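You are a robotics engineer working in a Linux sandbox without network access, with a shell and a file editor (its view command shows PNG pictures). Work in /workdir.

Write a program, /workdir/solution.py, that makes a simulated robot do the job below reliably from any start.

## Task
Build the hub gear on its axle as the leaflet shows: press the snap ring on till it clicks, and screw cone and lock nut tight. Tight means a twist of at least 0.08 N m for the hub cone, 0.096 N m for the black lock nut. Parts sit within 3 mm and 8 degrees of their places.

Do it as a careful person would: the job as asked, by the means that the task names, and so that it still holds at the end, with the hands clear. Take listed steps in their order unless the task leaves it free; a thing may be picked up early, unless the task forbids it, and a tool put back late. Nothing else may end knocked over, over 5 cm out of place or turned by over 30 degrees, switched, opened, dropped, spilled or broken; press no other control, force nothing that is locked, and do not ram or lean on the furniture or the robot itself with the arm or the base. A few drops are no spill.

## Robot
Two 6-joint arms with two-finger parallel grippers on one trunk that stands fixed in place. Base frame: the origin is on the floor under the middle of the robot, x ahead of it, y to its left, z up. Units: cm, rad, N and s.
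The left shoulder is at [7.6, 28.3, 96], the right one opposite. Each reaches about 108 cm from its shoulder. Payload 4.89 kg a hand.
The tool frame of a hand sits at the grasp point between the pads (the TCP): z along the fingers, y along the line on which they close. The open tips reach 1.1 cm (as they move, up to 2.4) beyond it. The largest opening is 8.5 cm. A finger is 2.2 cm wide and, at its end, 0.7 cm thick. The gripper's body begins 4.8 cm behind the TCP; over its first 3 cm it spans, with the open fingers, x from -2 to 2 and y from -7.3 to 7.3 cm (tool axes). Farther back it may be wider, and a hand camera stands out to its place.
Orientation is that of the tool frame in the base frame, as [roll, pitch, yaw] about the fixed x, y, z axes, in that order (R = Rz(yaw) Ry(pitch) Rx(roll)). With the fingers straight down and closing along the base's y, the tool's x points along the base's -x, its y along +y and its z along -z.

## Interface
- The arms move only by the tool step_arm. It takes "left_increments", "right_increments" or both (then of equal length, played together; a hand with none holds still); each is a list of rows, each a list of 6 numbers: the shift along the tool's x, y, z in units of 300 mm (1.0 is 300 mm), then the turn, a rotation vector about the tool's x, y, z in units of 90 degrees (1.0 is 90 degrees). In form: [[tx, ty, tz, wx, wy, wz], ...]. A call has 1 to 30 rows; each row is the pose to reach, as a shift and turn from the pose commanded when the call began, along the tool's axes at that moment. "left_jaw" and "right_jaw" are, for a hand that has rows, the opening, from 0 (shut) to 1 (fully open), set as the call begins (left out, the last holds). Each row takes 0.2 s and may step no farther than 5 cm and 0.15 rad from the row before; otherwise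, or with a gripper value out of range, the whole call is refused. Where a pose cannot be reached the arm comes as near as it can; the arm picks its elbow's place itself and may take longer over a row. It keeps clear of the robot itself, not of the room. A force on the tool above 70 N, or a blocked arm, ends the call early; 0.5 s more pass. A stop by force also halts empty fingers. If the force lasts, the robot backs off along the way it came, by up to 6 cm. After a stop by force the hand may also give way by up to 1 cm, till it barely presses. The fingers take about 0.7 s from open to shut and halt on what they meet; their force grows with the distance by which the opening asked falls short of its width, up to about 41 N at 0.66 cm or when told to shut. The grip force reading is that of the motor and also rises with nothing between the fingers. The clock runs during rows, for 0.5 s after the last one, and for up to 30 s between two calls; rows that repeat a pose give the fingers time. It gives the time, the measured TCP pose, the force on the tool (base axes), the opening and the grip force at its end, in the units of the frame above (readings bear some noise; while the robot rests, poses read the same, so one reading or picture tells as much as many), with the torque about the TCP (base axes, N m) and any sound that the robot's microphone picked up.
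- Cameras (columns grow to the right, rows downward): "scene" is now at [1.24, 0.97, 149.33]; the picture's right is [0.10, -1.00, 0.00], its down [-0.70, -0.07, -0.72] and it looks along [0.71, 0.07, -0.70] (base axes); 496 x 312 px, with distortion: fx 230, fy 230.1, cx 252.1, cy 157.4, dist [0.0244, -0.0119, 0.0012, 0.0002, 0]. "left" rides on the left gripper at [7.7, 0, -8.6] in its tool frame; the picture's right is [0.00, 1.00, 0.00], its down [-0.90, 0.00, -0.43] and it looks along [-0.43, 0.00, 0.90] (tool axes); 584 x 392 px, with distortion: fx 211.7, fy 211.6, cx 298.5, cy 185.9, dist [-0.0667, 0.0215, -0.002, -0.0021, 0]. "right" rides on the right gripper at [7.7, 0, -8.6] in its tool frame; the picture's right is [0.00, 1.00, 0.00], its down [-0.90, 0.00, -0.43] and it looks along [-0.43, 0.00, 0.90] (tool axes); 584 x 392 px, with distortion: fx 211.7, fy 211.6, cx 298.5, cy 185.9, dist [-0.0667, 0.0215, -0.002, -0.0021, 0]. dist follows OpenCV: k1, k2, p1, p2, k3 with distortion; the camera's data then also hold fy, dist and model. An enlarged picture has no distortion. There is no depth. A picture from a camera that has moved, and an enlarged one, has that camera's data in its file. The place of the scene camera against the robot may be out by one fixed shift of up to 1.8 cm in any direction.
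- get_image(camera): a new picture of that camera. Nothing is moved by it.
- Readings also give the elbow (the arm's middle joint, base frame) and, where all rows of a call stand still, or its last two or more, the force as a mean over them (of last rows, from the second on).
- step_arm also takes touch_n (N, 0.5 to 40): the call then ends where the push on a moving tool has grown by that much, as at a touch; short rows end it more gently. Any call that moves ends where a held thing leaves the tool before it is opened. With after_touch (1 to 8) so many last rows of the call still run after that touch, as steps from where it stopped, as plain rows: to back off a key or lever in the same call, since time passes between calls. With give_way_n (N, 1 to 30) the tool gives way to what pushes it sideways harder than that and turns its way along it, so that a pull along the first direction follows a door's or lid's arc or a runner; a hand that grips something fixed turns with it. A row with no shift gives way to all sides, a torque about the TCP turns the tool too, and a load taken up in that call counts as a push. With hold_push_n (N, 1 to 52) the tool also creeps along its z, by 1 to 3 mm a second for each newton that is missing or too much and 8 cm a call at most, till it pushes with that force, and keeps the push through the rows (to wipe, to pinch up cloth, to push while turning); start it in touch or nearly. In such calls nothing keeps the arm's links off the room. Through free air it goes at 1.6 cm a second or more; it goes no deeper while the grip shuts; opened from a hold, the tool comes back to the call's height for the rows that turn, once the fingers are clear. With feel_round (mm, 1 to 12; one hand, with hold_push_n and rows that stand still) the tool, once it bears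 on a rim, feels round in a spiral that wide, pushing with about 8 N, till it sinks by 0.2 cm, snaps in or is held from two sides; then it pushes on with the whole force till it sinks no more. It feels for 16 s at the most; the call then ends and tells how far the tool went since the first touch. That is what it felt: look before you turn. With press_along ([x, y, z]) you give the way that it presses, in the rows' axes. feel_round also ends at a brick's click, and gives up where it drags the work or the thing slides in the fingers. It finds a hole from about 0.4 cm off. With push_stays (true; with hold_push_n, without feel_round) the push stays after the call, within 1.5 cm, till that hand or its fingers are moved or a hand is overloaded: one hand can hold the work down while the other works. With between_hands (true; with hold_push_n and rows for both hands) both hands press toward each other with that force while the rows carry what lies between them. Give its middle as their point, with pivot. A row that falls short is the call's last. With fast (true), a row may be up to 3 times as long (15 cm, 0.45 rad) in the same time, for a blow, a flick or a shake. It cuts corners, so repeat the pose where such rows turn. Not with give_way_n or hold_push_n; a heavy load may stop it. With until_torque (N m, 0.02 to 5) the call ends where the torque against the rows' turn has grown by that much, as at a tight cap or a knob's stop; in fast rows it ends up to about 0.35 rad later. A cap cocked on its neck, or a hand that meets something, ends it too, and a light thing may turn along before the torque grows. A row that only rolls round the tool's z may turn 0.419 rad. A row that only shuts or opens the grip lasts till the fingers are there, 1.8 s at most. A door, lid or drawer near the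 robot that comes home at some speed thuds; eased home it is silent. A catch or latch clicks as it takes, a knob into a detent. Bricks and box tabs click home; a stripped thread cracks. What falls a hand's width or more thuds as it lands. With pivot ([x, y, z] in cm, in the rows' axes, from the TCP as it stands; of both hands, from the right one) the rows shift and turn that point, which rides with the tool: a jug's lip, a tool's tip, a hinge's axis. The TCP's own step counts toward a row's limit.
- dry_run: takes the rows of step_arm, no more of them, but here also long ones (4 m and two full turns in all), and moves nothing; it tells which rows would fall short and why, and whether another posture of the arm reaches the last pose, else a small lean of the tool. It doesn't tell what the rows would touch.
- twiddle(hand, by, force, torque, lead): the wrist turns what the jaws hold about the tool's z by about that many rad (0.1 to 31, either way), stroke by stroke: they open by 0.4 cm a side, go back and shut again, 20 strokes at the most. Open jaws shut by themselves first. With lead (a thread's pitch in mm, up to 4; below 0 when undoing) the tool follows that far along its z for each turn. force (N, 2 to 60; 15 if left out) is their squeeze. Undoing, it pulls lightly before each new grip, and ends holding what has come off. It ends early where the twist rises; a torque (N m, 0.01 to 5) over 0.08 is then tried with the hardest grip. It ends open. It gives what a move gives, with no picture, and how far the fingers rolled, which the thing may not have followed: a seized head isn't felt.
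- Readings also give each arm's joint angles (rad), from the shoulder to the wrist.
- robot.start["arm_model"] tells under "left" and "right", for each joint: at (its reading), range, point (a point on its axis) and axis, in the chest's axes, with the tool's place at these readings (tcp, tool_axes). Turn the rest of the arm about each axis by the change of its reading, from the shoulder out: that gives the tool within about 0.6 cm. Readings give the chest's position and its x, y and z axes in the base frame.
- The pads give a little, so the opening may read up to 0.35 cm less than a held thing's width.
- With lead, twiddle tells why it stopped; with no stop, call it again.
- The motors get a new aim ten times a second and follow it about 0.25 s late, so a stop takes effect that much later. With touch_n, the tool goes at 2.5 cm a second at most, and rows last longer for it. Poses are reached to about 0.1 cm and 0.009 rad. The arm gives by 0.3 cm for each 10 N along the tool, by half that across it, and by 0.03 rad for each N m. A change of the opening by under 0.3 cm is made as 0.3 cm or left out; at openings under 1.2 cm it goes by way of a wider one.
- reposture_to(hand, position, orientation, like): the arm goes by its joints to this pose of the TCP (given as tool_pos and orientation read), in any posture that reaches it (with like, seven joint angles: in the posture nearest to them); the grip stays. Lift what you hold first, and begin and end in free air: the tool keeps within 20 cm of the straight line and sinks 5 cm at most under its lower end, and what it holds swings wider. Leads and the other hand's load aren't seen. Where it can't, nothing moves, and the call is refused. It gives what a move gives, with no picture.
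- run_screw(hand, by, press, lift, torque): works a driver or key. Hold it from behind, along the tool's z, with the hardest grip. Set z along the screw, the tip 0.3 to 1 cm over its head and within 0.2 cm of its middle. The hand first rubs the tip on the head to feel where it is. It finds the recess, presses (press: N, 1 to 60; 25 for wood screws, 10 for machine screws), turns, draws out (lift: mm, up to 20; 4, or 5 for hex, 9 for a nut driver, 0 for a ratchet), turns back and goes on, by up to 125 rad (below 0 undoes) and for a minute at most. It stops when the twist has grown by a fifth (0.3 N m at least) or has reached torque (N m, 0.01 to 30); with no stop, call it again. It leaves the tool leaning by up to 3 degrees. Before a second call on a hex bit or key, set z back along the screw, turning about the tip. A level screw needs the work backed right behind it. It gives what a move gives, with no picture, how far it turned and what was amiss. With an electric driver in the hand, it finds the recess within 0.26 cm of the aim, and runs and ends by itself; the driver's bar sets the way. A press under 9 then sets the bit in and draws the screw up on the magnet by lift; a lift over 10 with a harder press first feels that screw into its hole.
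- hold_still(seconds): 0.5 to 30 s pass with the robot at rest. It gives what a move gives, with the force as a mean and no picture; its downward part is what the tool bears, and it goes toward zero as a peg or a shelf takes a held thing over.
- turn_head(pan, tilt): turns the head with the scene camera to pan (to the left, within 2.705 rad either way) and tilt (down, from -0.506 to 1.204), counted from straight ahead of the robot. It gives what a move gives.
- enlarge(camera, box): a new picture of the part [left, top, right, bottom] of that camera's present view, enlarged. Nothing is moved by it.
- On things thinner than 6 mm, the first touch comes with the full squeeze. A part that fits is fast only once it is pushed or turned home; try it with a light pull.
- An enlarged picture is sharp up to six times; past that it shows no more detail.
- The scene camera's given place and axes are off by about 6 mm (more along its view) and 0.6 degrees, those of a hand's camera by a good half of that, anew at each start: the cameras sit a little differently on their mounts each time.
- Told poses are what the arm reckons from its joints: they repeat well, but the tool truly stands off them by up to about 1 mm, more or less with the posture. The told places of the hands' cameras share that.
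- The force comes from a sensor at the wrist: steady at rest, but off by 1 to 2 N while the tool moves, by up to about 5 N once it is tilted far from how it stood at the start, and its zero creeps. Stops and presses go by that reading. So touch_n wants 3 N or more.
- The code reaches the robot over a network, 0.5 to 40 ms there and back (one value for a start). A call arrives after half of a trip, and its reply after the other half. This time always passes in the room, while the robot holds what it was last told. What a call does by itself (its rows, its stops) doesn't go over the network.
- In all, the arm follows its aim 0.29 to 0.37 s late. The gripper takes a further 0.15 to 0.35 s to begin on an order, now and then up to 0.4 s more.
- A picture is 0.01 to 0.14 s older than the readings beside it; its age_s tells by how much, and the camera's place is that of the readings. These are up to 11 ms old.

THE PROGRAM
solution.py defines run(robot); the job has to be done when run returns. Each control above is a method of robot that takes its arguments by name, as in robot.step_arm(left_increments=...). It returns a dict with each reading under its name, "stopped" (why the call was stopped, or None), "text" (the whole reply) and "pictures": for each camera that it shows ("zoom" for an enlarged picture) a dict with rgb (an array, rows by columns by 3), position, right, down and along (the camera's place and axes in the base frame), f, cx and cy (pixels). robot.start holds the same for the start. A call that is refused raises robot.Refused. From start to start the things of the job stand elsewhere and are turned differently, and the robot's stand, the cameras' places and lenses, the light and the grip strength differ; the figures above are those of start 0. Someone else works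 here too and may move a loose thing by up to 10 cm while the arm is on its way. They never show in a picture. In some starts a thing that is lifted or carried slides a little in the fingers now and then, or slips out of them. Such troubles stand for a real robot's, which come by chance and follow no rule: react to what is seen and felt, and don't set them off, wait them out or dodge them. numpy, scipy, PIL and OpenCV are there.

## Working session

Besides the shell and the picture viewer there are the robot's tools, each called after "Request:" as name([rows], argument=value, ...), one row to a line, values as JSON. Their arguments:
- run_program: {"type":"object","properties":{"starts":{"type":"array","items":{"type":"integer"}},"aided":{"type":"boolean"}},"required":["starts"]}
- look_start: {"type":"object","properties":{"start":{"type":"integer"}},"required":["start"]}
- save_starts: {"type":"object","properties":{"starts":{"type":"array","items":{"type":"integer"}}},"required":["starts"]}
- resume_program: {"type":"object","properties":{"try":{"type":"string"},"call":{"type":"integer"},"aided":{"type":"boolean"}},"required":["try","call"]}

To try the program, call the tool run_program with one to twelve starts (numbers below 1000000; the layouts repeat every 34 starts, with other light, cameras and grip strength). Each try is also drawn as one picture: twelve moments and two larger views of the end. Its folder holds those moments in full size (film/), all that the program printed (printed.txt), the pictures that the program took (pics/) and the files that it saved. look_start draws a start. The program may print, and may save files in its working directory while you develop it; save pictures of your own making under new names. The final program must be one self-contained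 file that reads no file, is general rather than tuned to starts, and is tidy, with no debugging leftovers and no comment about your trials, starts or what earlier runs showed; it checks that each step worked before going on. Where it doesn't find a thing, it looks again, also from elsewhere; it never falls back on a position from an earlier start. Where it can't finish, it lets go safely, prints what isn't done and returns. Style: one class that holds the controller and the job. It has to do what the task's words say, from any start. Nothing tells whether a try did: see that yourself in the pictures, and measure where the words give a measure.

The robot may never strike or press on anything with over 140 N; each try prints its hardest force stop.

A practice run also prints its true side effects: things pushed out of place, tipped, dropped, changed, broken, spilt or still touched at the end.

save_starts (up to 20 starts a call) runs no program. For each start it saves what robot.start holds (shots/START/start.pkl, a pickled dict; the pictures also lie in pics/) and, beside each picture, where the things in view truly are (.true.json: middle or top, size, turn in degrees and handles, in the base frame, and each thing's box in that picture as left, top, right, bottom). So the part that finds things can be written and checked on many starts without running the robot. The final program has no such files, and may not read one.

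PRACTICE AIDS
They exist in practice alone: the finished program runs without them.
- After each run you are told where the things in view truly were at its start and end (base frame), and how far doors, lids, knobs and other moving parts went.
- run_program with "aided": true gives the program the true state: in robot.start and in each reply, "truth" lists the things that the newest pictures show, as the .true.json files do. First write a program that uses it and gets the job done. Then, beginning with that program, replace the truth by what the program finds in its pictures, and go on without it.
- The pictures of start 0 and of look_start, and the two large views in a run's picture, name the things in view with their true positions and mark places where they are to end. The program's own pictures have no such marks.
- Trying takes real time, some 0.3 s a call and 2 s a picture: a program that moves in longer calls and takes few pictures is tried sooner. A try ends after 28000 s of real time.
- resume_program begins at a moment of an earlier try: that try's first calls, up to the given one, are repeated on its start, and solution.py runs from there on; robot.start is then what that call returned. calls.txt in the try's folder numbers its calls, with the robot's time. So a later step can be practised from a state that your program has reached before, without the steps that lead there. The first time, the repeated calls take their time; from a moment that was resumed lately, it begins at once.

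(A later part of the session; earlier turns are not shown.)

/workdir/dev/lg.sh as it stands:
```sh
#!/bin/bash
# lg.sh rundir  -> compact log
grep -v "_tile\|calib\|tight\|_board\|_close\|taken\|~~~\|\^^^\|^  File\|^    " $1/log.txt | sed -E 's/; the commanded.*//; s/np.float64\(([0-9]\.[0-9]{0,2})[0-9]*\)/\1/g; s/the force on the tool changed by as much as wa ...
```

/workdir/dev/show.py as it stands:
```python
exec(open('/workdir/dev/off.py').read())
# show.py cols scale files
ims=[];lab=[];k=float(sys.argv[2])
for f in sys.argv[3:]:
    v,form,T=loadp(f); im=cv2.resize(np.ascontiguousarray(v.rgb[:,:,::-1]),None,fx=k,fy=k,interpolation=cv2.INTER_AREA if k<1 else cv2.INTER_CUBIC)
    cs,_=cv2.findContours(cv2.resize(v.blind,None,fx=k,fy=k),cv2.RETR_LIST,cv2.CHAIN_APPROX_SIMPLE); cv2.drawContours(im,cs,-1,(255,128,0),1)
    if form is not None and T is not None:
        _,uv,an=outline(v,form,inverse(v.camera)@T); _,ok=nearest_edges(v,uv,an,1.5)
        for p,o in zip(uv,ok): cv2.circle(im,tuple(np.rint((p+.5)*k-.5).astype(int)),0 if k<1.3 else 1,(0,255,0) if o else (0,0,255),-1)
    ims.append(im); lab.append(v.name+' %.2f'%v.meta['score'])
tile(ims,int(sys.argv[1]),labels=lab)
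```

```bash
cd /workdir; p(){ dev/lg.sh runs/021_start$1 | uniq -f2 | sed -n "/DROP $2/,/STATE/p" | grep "DROP\|find\|candid\|TROUBLE\|after" | head -${3:-12} | cut -c1-120; echo; }; p 1 "ball cage"; p 5 "sun gear" 16; p 6 "planet gear 3" 18;  p 9 driver 40 | grep -v "candid\|find"; python3 dev/show.py 4 0.66 $(ls runs/021_start1/*find_ball_cage* | head -2) $(ls runs/021_start6/*find_planet_gear_3* | head -2) $(ls runs/021_start9/*after_driver* | tail -2) runs/021_start13/08[23]_find*
```

```text
427 DROP ball cage [3.43 -19.19 15.96]
430 TROUBLE it slipped out of the fingers
438 139_find_ball_cage 0.02 [3.36 -15.08 -0.13] 0.0
450 candidate [3.5 -19.2] 0.49
456 142_find_ball_cage 0.23 [3.37 -19.13 0.63] 17.06
456 candidate [-2.65 -2.1 ] 0.20
462 145_find_ball_cage 0.10 [-2.32 -2.31 2.00] 0.0
462 candidate [2.6 -2.25] 0.07
500 candidate [3.5 -19.2] 0.49
509 148_find_ball_cage 0.28 [3.44 -19.18 0.69] 10.71
509 candidate [-2.5 -2.25] 0.11
509 candidate [2.3 0.3] 0.09

103 DROP sun gear [4.20 17.06 13.71]
106 TROUBLE it slipped out of the fingers
115 044_find_sun_gear 0.02 [4.21 11.59 -0.02] 0.0
127 candidate [4.25 17.1 ] 0.61
133 047_find_sun_gear 0.29 [4.18 17.06 -0.01] 0.0
133 candidate [3.65 -3.45] 0.49
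139 050_find_sun_gear 0.04 [3.85 -3.28 2.15] 0.0
139 candidate [1.4 1.95] 0.14
179 candidate [4.25 17.1 ] 0.61
186 053_find_sun_gear 0.30 [4.18 17.09 -0.00] 0.0
186 candidate [-0.4 2.25] 0.08
186 candidate [1.7 -1.8] 0.07
186 TROUBLE the sun gear is not to be found
192 056_after_sun_gear 0.09 [-0.18 0.19 -0.00] [0. 0. 0.52] TRUE [4.3 17.06] z [0.4 1.4] yaw -3 tilt 0
198 058_find_sun_gear 0.23 [0.23 -0.11 2.62] 29.64
210 candidate [4.25 17.25] 0.43

203 DROP planet gear 3 [-4.21 8.94 14.48]
206 TROUBLE it slipped out of the fingers
214 072_find_planet_gear_3 0.03 [-3.8 6.47 -0. ] 0.0
226 candidate [-5.2 6.6] 0.54
232 075_find_planet_gear_3 0.14 [-5.27 6.38 0.03] 19.61
232 candidate [-2.05 0.6 ] 0.17
232 candidate [1.1 2.25] 0.15
272 candidate [-5.2 6.6] 0.59
278 078_find_planet_gear_3 0.15 [-5.25 6.74 0.00] 0.0
278 candidate [1.4 2.1] 0.19
285 081_find_planet_gear_3 0.0 [0.39 0.94 2.2 ] 0.0
285 candidate [-0.7 1.95] 0.17
285 TROUBLE the planet gear 3 is not to be found
292 084_after_planet_gear_3 0.81 [-0.13 2.23 0.09] [0.43 -0.43 -0.14] TRUE [-5.18 6.56] z [0. 1.] yaw 103 tilt 180
311 090_after_planet_gear_3 0.83 [0.02 0.03 0.02] [0. 0. 0.40] TRUE [-5.18 6.56] z [0. 1.] yaw 103 tilt 180

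492 DROP driver [11.37 -28.68 14.96]
495 TROUBLE it slipped out of the fingers
553 TROUBLE the driver is not to be found
559 159_after_driver 0.28 [0.02 -0.01 -0.03] [0. 0. 0.] TRUE [12.5 -18.23] z [-0.9 1.4] yaw -175 tilt 0
617 TROUBLE the driver is not to be found
623 164_after_driver 0.28 [0.02 -0.03 -0.04] [0. 0. 0.] TRUE [12.5 -18.23] z [-0.9 1.4] yaw -175 tilt 0
681 TROUBLE the driver is not to be found
687 169_after_driver 0.30 [0.02 -0.04 -0.05] [0. 0. 0.] TRUE [12.5 -18.23] z [-0.9 1.4] yaw -175 tilt 0
```

View /workdir/pics/m.png

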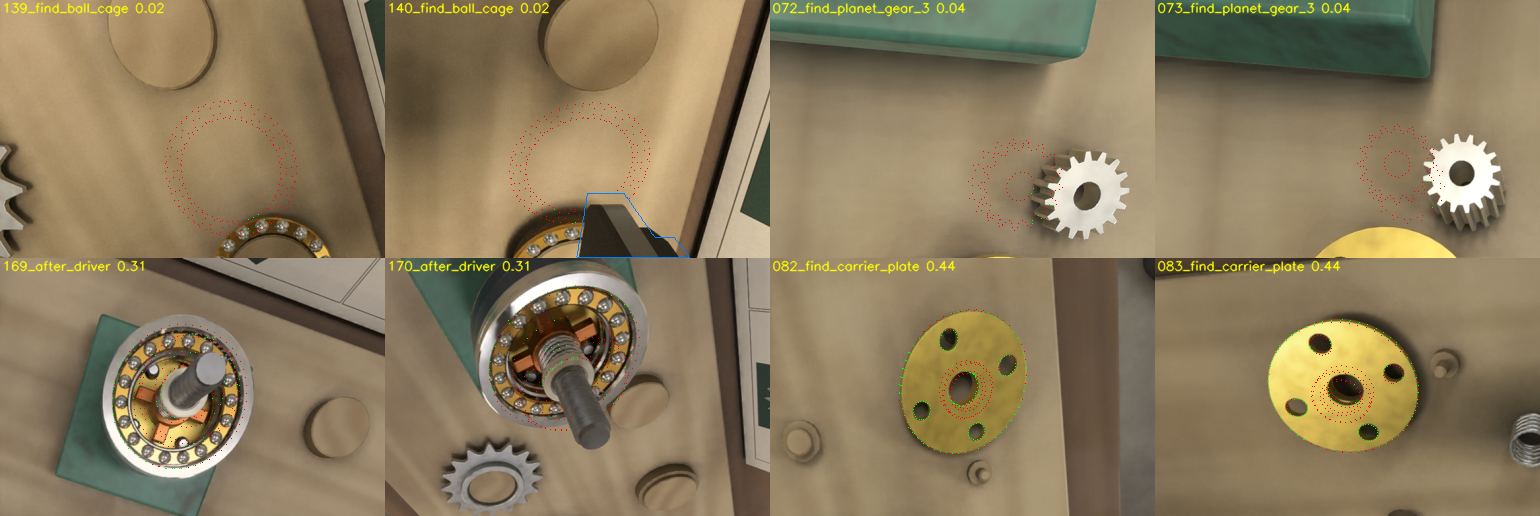

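```bash
cd /workdir && wc -l src/*.py dev/*
```

```text
    87 src/a_geom.py
   123 src/b_shapes.py
   130 src/c_kit.py
   213 src/d_vision.py
   238 src/e_hand.py
   214 src/f_motion.py
   224 src/g_sight.py
   458 src/h_job.py
    32 dev/ba.py
    59 dev/base.py
     7 dev/build.sh
    21 dev/cal.py
    46 dev/drop.py
    31 dev/dry.py
     4 dev/ed.py
    40 dev/exp1.py
    31 dev/exp2.py
    38 dev/exp3.py
    36 dev/exp4.py
    10 dev/exp5.py
    21 dev/exp6.py
    26 dev/exp7.py
    31 dev/exp8.py
    35 dev/exp9.py
    10 dev/fake.py
    24 dev/g11.py
     9 dev/g18.py
   164 dev/h_job_old.py
    23 dev/held.py
    52 dev/hooks.py
    35 dev/lay.py
     3 dev/lg.sh
    16 dev/main.py
    15 dev/mont.py
    54 dev/off.py
    10 dev/plans.py
    61 dev/prof.py
    34 dev/rep.py
    12 dev/search.py
    11 dev/show.py
    16 dev/slips.py
    14 dev/stat.py
     9 dev/stock.py
    11 dev/t.py
    18 dev/tr.py
    42 dev/tune.py
  2798 total
```

```bash
cd /workdir && cat src/a_geom.py src/b_shapes.py src/c_kit.py
```

```text
"""Builds the hub gear on its axle, part by part, in the order of the leaflet.

Lengths are in cm, angles in rad. A pose is a 4 x 4 matrix. The frame of a part has its origin
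in the middle of its underside and z along its bore.
"""
from functools import cache
from itertools import combinations, product
from types import SimpleNamespace as Record

import cv2
import numpy as np
from scipy.optimize import least_squares
from scipy.spatial import cKDTree
from scipy.spatial.transform import Rotation

UP = np.array([0.0, 0.0, 1.0])
HANDS = ("left", "right")
WIDE = (8, 8, 8, 5, 5, 3, 3, 2, 2, 1.5, 1.5)


# ---------------------------------------------------------------- poses

def unit(v):
    v = np.asarray(v, float)
    return v / np.maximum(np.linalg.norm(v, axis=-1, keepdims=True), 1e-9)


def wrap(angle, period=2 * np.pi):
    return (angle + period / 2) % period - period / 2


def pose(shift=(0, 0, 0), turn=(0, 0, 0)):
    T = np.eye(4)
    T[:3, :3] = cv2.Rodrigues(np.asarray(turn, float))[0]
    T[:3, 3] = shift
    return T


def inverse(T):
    out = np.eye(4)
    out[:3, :3] = T[:3, :3].T
    out[:3, 3] = -T[:3, 3] @ T[:3, :3]
    return out


def apply(T, points):
    return np.asarray(points, float) @ T[:3, :3].T + T[:3, 3]


def shifted(T, by):
    return pose(by) @ T


def placed(T, position):
    return shifted(T, np.asarray(position, float) - T[:3, 3])


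def turn_of(T):
    return Rotation.from_matrix(T[:3, :3]).as_rotvec()


def blend(a, b, share):
    step = inverse(a) @ b
    return a @ pose(share * step[:3, 3], share * turn_of(step))


def apart(a, b):
    """How far two poses differ; a turn counts by its way at a radius of 8."""
    step = inverse(a) @ b
    return np.linalg.norm(np.r_[step[:3, 3], 8 * turn_of(step)])


def yaw_of(T):
    return np.arctan2(T[1, 0] - T[0, 1], T[0, 0] + T[1, 1])


def lean_of(T):
    return np.arccos(np.clip(T[2, 2], -1, 1))


def upright(T):
    return pose(T[:3, 3], UP * yaw_of(T))


def around(radius, angles):
    return np.column_stack([radius * np.cos(angles), radius * np.sin(angles)])


# ---------------------------------------------------------------- shapes of the parts

def path(corners, closed=True, spacing=0.1):
    """Points and tangents along straight edges, kept off the corners."""
    corners = np.asarray(corners, float)
    ends = np.roll(corners, -1, 0) if closed else corners[1:]
    rows = []
    for a, b in zip(corners, ends):
        count = max(1, int(np.linalg.norm(b - a) / spacing))
        rows += [[*(a + (b - a) * (i + 0.7) / (count + 0.4)), *unit(b - a)] for i in range(count)]
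    return np.array(rows)


def circle(radius, z, centre=(0, 0), gap=0.0):
    """Points and tangents along a level circle; a gap of that half angle faces -y."""
    count = int(min(14 + 24 * radius, 56))
    a = gap - np.pi / 2 + (np.arange(count) + 0.5) * 2 * (np.pi - gap) / count
    return np.column_stack([around(radius, a) + centre, np.full(count, z),
                            -np.sin(a), np.cos(a), np.zeros(count)])


def circles(*pairs):
    return [circle(radius, z) for radius, z in pairs]


def level(outline, z):
    return np.column_stack([outline, np.full(len(outline), z)])


def teeth(count, root, tip, foot, crest, phase=0.0):
    """Outline of a toothed wheel; foot and crest are a tooth's half widths as parts of the pitch."""
    steps = np.arange(count)[:, None] + [-foot, -crest, crest, foot]
    return around(np.tile([root, tip, tip, root], count), phase + steps.ravel() * 2 * np.pi / count)


def hexagon(flats, z0, z1):
    outline = around(flats / np.sqrt(3), np.arange(6) * np.pi / 3)
    posts = [path([[*p, z0], [*p, z1]], False) for p in outline]
    return np.vstack([path(level(outline, z0)), path(level(outline, z1)), *posts])


def tube(inner, outer, z0, z1, centre=(0, 0), smooth=True):
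    """A solid that hides what is behind it; a smooth one also shows its two side lines."""
    return [inner, outer, z0, z1, *centre, smooth]


def shape(tubes, edges, fold=0, wire=0.0, side_on=None):
    """fold is the number of like turns about the bore, 0 for a part that is round.
    With wire, the edges are the middle line of a wire of that radius.
    side_on is the shape that stands in for this one where it is seen from the side."""
    tubes = np.array(tubes, float)
    return Record(tubes=tubes, edges=np.vstack(edges), fold=fold, wire=wire, side_on=side_on, hull=hull_points(tubes),
                  radius=(tubes[:, 1] + np.hypot(*tubes[:, 4:6].T)).max(), height=tubes[:, 3].max())


def turned(rings, tubes=(), edges=(), fold=0):
    """A shape of stacked, chamfered rings (inner, outer, z0, z1), with further tubes and edges."""
    pairs = []
    for inner, outer, z0, z1 in rings:
        pairs += [(outer - 0.04, z1), (outer, z1 - 0.04), (outer - 0.01, z0 + 0.02),
                  (inner + 0.07, z1), (inner, z1 - 0.07), (inner + 0.02, z0 + 0.04)]
    return shape([*(tube(*ring) for ring in rings), *tubes], [*circles(*pairs), *edges], fold)


def hidden(tubes, points, eye):
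    """Which points the tubes hide from the eye, all in the tubes' frame."""
    skin = 0.04
    ray = (eye - points)[:, None]
    rise = np.where(np.abs(ray[..., 2]) < 1e-6, 1e-6, ray[..., 2])
    low = (tubes[:, 2] + skin - points[:, 2:]) / rise
    high = (tubes[:, 3] - skin - points[:, 2:]) / rise
    t0, t1 = np.maximum(np.minimum(low, high), 0), np.minimum(np.maximum(low, high), 1)
    start = points[:, None, :2] - tubes[:, 4:6]
    a, b, c = (ray[..., :2] ** 2).sum(-1) + 1e-9, (start * ray[..., :2]).sum(-1), (start ** 2).sum(-1)
    nearest, first, last = (a * t * t + 2 * b * t + c for t in (np.clip(-b / a, t0, t1), t0, t1))
    return ((t0 < t1) & (tubes[:, 0] < tubes[:, 1]) & (nearest < (tubes[:, 1] - skin) ** 2)
            & (np.maximum(first, last) > (tubes[:, 0] + skin) ** 2)).any(1)


def seen_edges(form, eye):
    """The points and tangents of a shape that show as edges from the eye (in the shape's frame)."""
    if form.side_on and abs(unit(eye)[2]) < 0.55:
        form = form.side_on
    rows = [form.edges]
    if form.wire:
        across = unit(np.cross(eye - form.edges[:, :3], form.edges[:, 3:]))
        rows = [form.edges + np.pad(side * form.wire * across, ((0, 0), (0, 3))) for side in (-1, 1)]
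    for _, radius, z0, z1, x, y, smooth in form.tubes:
        distance = np.hypot(eye[0] - x, eye[1] - y)
        count = min(25, int((z1 - z0) * distance / np.linalg.norm(eye - [x, y, z1]) / (0.06 + 0.05 * radius)))
        if smooth and count and distance > 1.3 * radius:
            heights = z0 + (np.arange(count) + 0.5) * (z1 - z0) / count
            sides = np.arctan2(eye[1] - y, eye[0] - x) + np.arccos(radius / distance) * np.array([-1, 1])
            rows += [[[x + dx, y + dy, z, 0, 0, 1] for z in heights] for dx, dy in around(radius, sides)]
    rows = np.vstack(rows)
    end_on = np.abs((unit(eye - rows[:, :3]) * rows[:, 3:]).sum(1)) > 0.96
    return rows[~end_on & ~hidden(form.tubes, rows[:, :3], eye)]


def joined(members):
    """One shape from upright (shape, pose) pairs."""
    tubes, edges = [], []
    for form, T in members:
        moved = form.tubes.copy()
        moved[:, 2:4] += T[2, 3]
        moved[:, 4:6] = apply(T, level(moved[:, 4:6], 0))[:, :2]
        tubes += list(moved)
        edges.append(np.hstack([apply(T, form.edges[:, :3]), form.edges[:, 3:] @ T[:3, :3].T]))
    return shape(tubes, edges)


def hull_points(tubes):
    """Points on the walls and tops of tubes."""
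    points = []
    for inner, outer, z0, z1, x, y, _ in tubes:
        rings = [(outer, z) for z in np.linspace(z0, z1, int((z1 - z0) / 0.4) + 2)]
        rings += [(r, z1) for r in np.arange(outer - 0.6, inner - 0.01, -0.6)]
        for radius, z in rings:
            angles = np.linspace(0, 2 * np.pi, int(10 + 11 * radius), endpoint=False)
            points.append(level(around(radius, angles) + [x, y], z))
    return np.vstack(points)


# ---------------------------------------------------------------- the kit
# The board's frame has its origin on the board under the axle, x toward the leaflet.

BENCH_HEIGHT = 74.0
BOARD_THICKNESS = 1.2
BENCH_AREA = (-16.3, 24.0, -48.0, 34.0)
BOARD_AREA = (-13.74, 7.68, -32.42, 31.62)
OTHER_BOARD_AREA = (-12.8, 6.3, -85.0, -36.36)
FOOT_AREA = (-4.0, 4.0, -4.0, 4.0)
FOOT_HEIGHT = 2.2
AXLE_TOP = 12.9
AXLE_RADIUS = 0.49
BORE = 0.53
PITCH = 0.1
TWIST = {"hub cone": 0.08, "lock nut": 0.096}
TRIES = 6
PINS = around(1.57, np.pi / 4 + np.arange(4) * np.pi / 2)


def rectangle(x0, x1, y0, y1):
    return np.array([[x0, y0], [x1, y0], [x1, y1], [x0, y1]])


def on_leaflet(points):
    """Points given as (way up the leaning leaflet, y), in the board's frame."""
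    up, y = np.transpose(points)
    return np.column_stack([8.25 + 0.485 * up, y, 0.875 * up - 1.0])


def gear_shape(bore):
    wheel = teeth(16, 0.7, 0.878, 0.3, 0.13)
    return shape([tube(bore, 0.78, 0, 1, smooth=False)],
                 [path(level(wheel, 1.0), spacing=0.08), path(level(wheel, 0.0), spacing=0.3), circle(bore, 1.0)], 16)


def clutch_shape():
    arm = level([[0.86, 0.25], [1.5, 0.25], [1.5, -0.25], [0.86, -0.25]], 0.45)
    arms = [path(apply(pose(turn=[0, 0, k * np.pi / 2]), arm), False, 0.06) for k in range(4)]
    ends = [tube(0, 0.3, 0.05, 0.45, c, False) for c in around(1.2, np.arange(4) * np.pi / 2)]
    return turned([(BORE, 0.85, 0, 0.9)], ends, arms, 4)


def spring_shape():
    turns = np.linspace(0, 5.5, 176)
    line = level(around(0.65, 2 * np.pi * turns), np.interp(turns, [0.6, 4.9], [0.09, 1.31]))
    coils = np.hstack([line, unit(np.gradient(line, axis=0))])
    return shape([tube(0.55, 0.71, 0.25, 1.1), tube(0.7, 0.7, 0, 1.4, smooth=False)], [coils[:30], coils[-36:]], 1,
                 wire=0.065, side_on=shape([tube(0, 0.6, 0.1, 1.3, smooth=False)], [coils], 1, wire=0.062))


def cage_shape():
    balls = around(2.09, np.pi / 2 + np.arange(18) * np.pi / 9)
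    return shape([tube(1.8, 2.37, 0.15, 0.35, smooth=False)],
                 circles((2.37, 0.31), (1.81, 0.29)) + [circle(0.25, 0.36, c)[::3] for c in balls], 18)


AXLE = shape([tube(0, AXLE_RADIUS, 4.1, AXLE_TOP - 2.9), tube(0, AXLE_RADIUS, AXLE_TOP - 2.9, AXLE_TOP - 0.2),
              tube(0, 0.44, AXLE_TOP - 0.3, AXLE_TOP, smooth=False)],
             3 * circles((0.395, AXLE_TOP)) + circles((0.48, AXLE_TOP - 0.2)))
LEAFLET = shape([tube(0, 0, 0, 0)], [path(on_leaflet([[3, -21], [30, -21], [30, 21], [3, 21]]), False, 0.8)])


def part(name, form, home, peg, width, low, seat, guide="axle", catch=0.0, flats=0, spot=(0, 0), reversible=False):
    """A part waits at home on its peg (radius, height). It is gripped at this width, with the fingertips
    at height low, and across flats if it has that many. It goes to height seat over spot, lined up by
    its guide; from catch above the seat on, it has to pass other parts."""
    shoulder = max(z1 for _, outer, _, z1, x, y, _ in form.tubes if outer + np.hypot(x, y) > width / 2 - 0.1)
    return Record(name=name, form=form, home=pose(home), peg=peg, width=width, low=low, shoulder=shoulder, flats=flats,
                  seat=pose([*spot, seat]), guide=guide, catch=catch, reversible=reversible)


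PARTS = [
    part("planet carrier",
         turned([(BORE, 2.0, 0, 0.75), (BORE, 2.85, 0.75, 1.05)], [tube(0, 0.25, 1.05, 2.72, c) for c in PINS],
                [circle(r, z, c) for c in PINS for r, z in ((0.17, 2.75), (0.25, 2.67), (0.25, 1.05))], 4),
         (3.5, 10.8, 0), (0.47, 1.0), 5.7, 0.45, 4.2),
    part("sun gear", gear_shape(BORE), (4.2, 17.1, 0.4), (0.65, 1.1), 1.52, 0.35, 5.27, reversible=True),
    *[part(f"planet gear {k + 1}", gear_shape(0.28), (-10.21, 8.12 + 5 * k, 0.4), (0.5, 1.1), 1.52, 0.5, 5.27,
           "planet carrier", 1.68, spot=PINS[k], reversible=True) for k in range(4)],
    part("carrier plate",
         turned([(BORE, 2.225, 0, 0.3), (BORE, 0.85, 0.3, 0.9)], edges=2 * [circle(0.3, 0.3, c) for c in PINS], fold=4),
         (-3.815, 10.1, 0.8), (1.3, 1.45), 4.4, -0.25, 6.28, "planet carrier", 0.67),
    part("gear ring", turned([(2.42, 2.85, 0, 2.2)]),
         (2.82, 26.11, 0), (2.3, 1.0), 5.7, 0.9, 5.27, "carrier plate", 1.0),
    part("clutch", clutch_shape(), (-3.21, 17.41, 0.6), (0.7, 1.25), 3.0, -0.05, 7.19, flats=4),
    part("clutch spring", spring_shape(), (-4.9, 23.35, 0.2), (0.65, 1.2), 1.42, 0.5, 8.1, reversible=True),
    part("spring collar", turned([(BORE, 0.8, 0, 0.4)]), (-7.5, 28.42, 0.8), (0.7, 1.1), 1.56, -0.1, 9.5,
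         reversible=True),
    part("ball ring", turned([(1.7, 2.36, 0, 0.4), (1.7, 2.9, 0.4, 0.82), (2.4, 2.9, 0.82, 1.35)]),
         (3.17, -10.41, 0), (1.65, 0.9), 5.8, 0.55, 7.12, "gear ring", 0.38),
    part("ball cage", cage_shape(), (3.45, -19.21, 0.8), (2.05, 1.2), 4.7, -0.1, 7.98, "ball ring", 0.4,
         reversible=True),
    part("driver",
         shape([tube(0.9, 1.7, 0, 0.4), tube(0.9, 2.5, 0.4, 0.7), tube(0.9, 1.7, 0.7, 1.87),
                tube(1.14, 1.69, 1.87, 2.25, smooth=False)],
               circles((2.5, 0.67), (2.5, 0.42), (1.7, 2.15), (1.6, 2.25), (1.16, 2.25), (0.9, 1.87), (1.7, 0.72),
                       (1.69, 0.02), (0.92, 0.04))),
         (3.16, -27.57, 0), (0.85, 0.9), 3.4, 1.05, 8.1, catch=1.8),
    part("hub sprocket",
         turned([(1.74, 2.2, 0.3, 0.9)], [tube(1.74, 3.45, 0, 0.3, smooth=False)],
                [path(level(teeth(16, 2.905, 3.61, 0.36, 0.05), 0.29), spacing=0.2)], 16),
         (-7.03, -11.59, 0.5), (2.2, 1.15), 4.4, 0.42, 8.82, "driver", 1.53),
    part("snap ring",
         shape([tube(1.73, 2.24, 0, 0.4)],
               [circle(r, z, gap=0.16) for r, z in ((2.24, 0.4), (1.73, 0.4), (2.24, 0.0))], 1),
         (-5.23, -20.89, 0.8), (2.0, 1.15), 4.48, -0.1, 9.85, "driver", 0.5, reversible=True),
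    part("hub cone",
         shape([tube(0.52, 0.75, 0.1, 0.5, smooth=False), tube(0.52, 0.9, 0.25, 0.6, smooth=False),
                tube(0.52, 1.25, 0.5, 0.69, smooth=False), tube(0.52, 0.8, 0.6, 1.4, smooth=False),
                tube(0.65, 0.75, 0, 0.2, smooth=False)],
               [hexagon(1.59, 0.69, 1.38),
                *circles((1.21, 0.66), (1.25, 0.56), (1.04, 0.5), (0.75, 0), (0.526, 0.14), *2 * [(0.545, 1.36)])], 6),
         (-4.33, -28.6, 0.2), (0.7, 1.2), 1.6, 0.8, 9.95, flats=6),
    part("lock washer", turned([(BORE, 1.0, 0, 0.2)]), (-11.45, -22.89, 0.9), (0.75, 1.1), 1.98, -0.32, 11.35,
         reversible=True),
    part("lock nut",
         shape([tube(0.47, 0.8, 0, 0.8, smooth=False)], [hexagon(1.6, 0.02, 0.78), circle(0.54, 0.79)], 6),
         (-10.45, -28.58, 0.5), (0.7, 1.2), 1.6, 0.15, 11.55, flats=6, reversible=True),
]
PART = {p.name: p for p in PARTS}

LOOSE = ("planet carrier", "gear ring", "ball ring", "driver", "hub cone", "clutch spring")
LANDMARKS = [p for p in PARTS if p.name not in LOOSE]

PEGGED = joined([(p.form, p.home) for p in LANDMARKS])
BOARD = shape([tube(0, AXLE_RADIUS, 0, 1, smooth=False)],
              [path(level(rectangle(*BOARD_AREA), 0), spacing=1.8), path(level(rectangle(-4, 4, -4, 4), 2.2), spacing=1),
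               path([[-4, -4, 0], [-4, 4, 0]], False, 0.8), path(on_leaflet([[30, -15], [30, 15]]), False, 2),
               *[circle(p.form.radius, p.home[2, 3] + 0.3, p.home[:2, 3])[::6] for p in LANDMARKS if p.form.radius > 2]])
```

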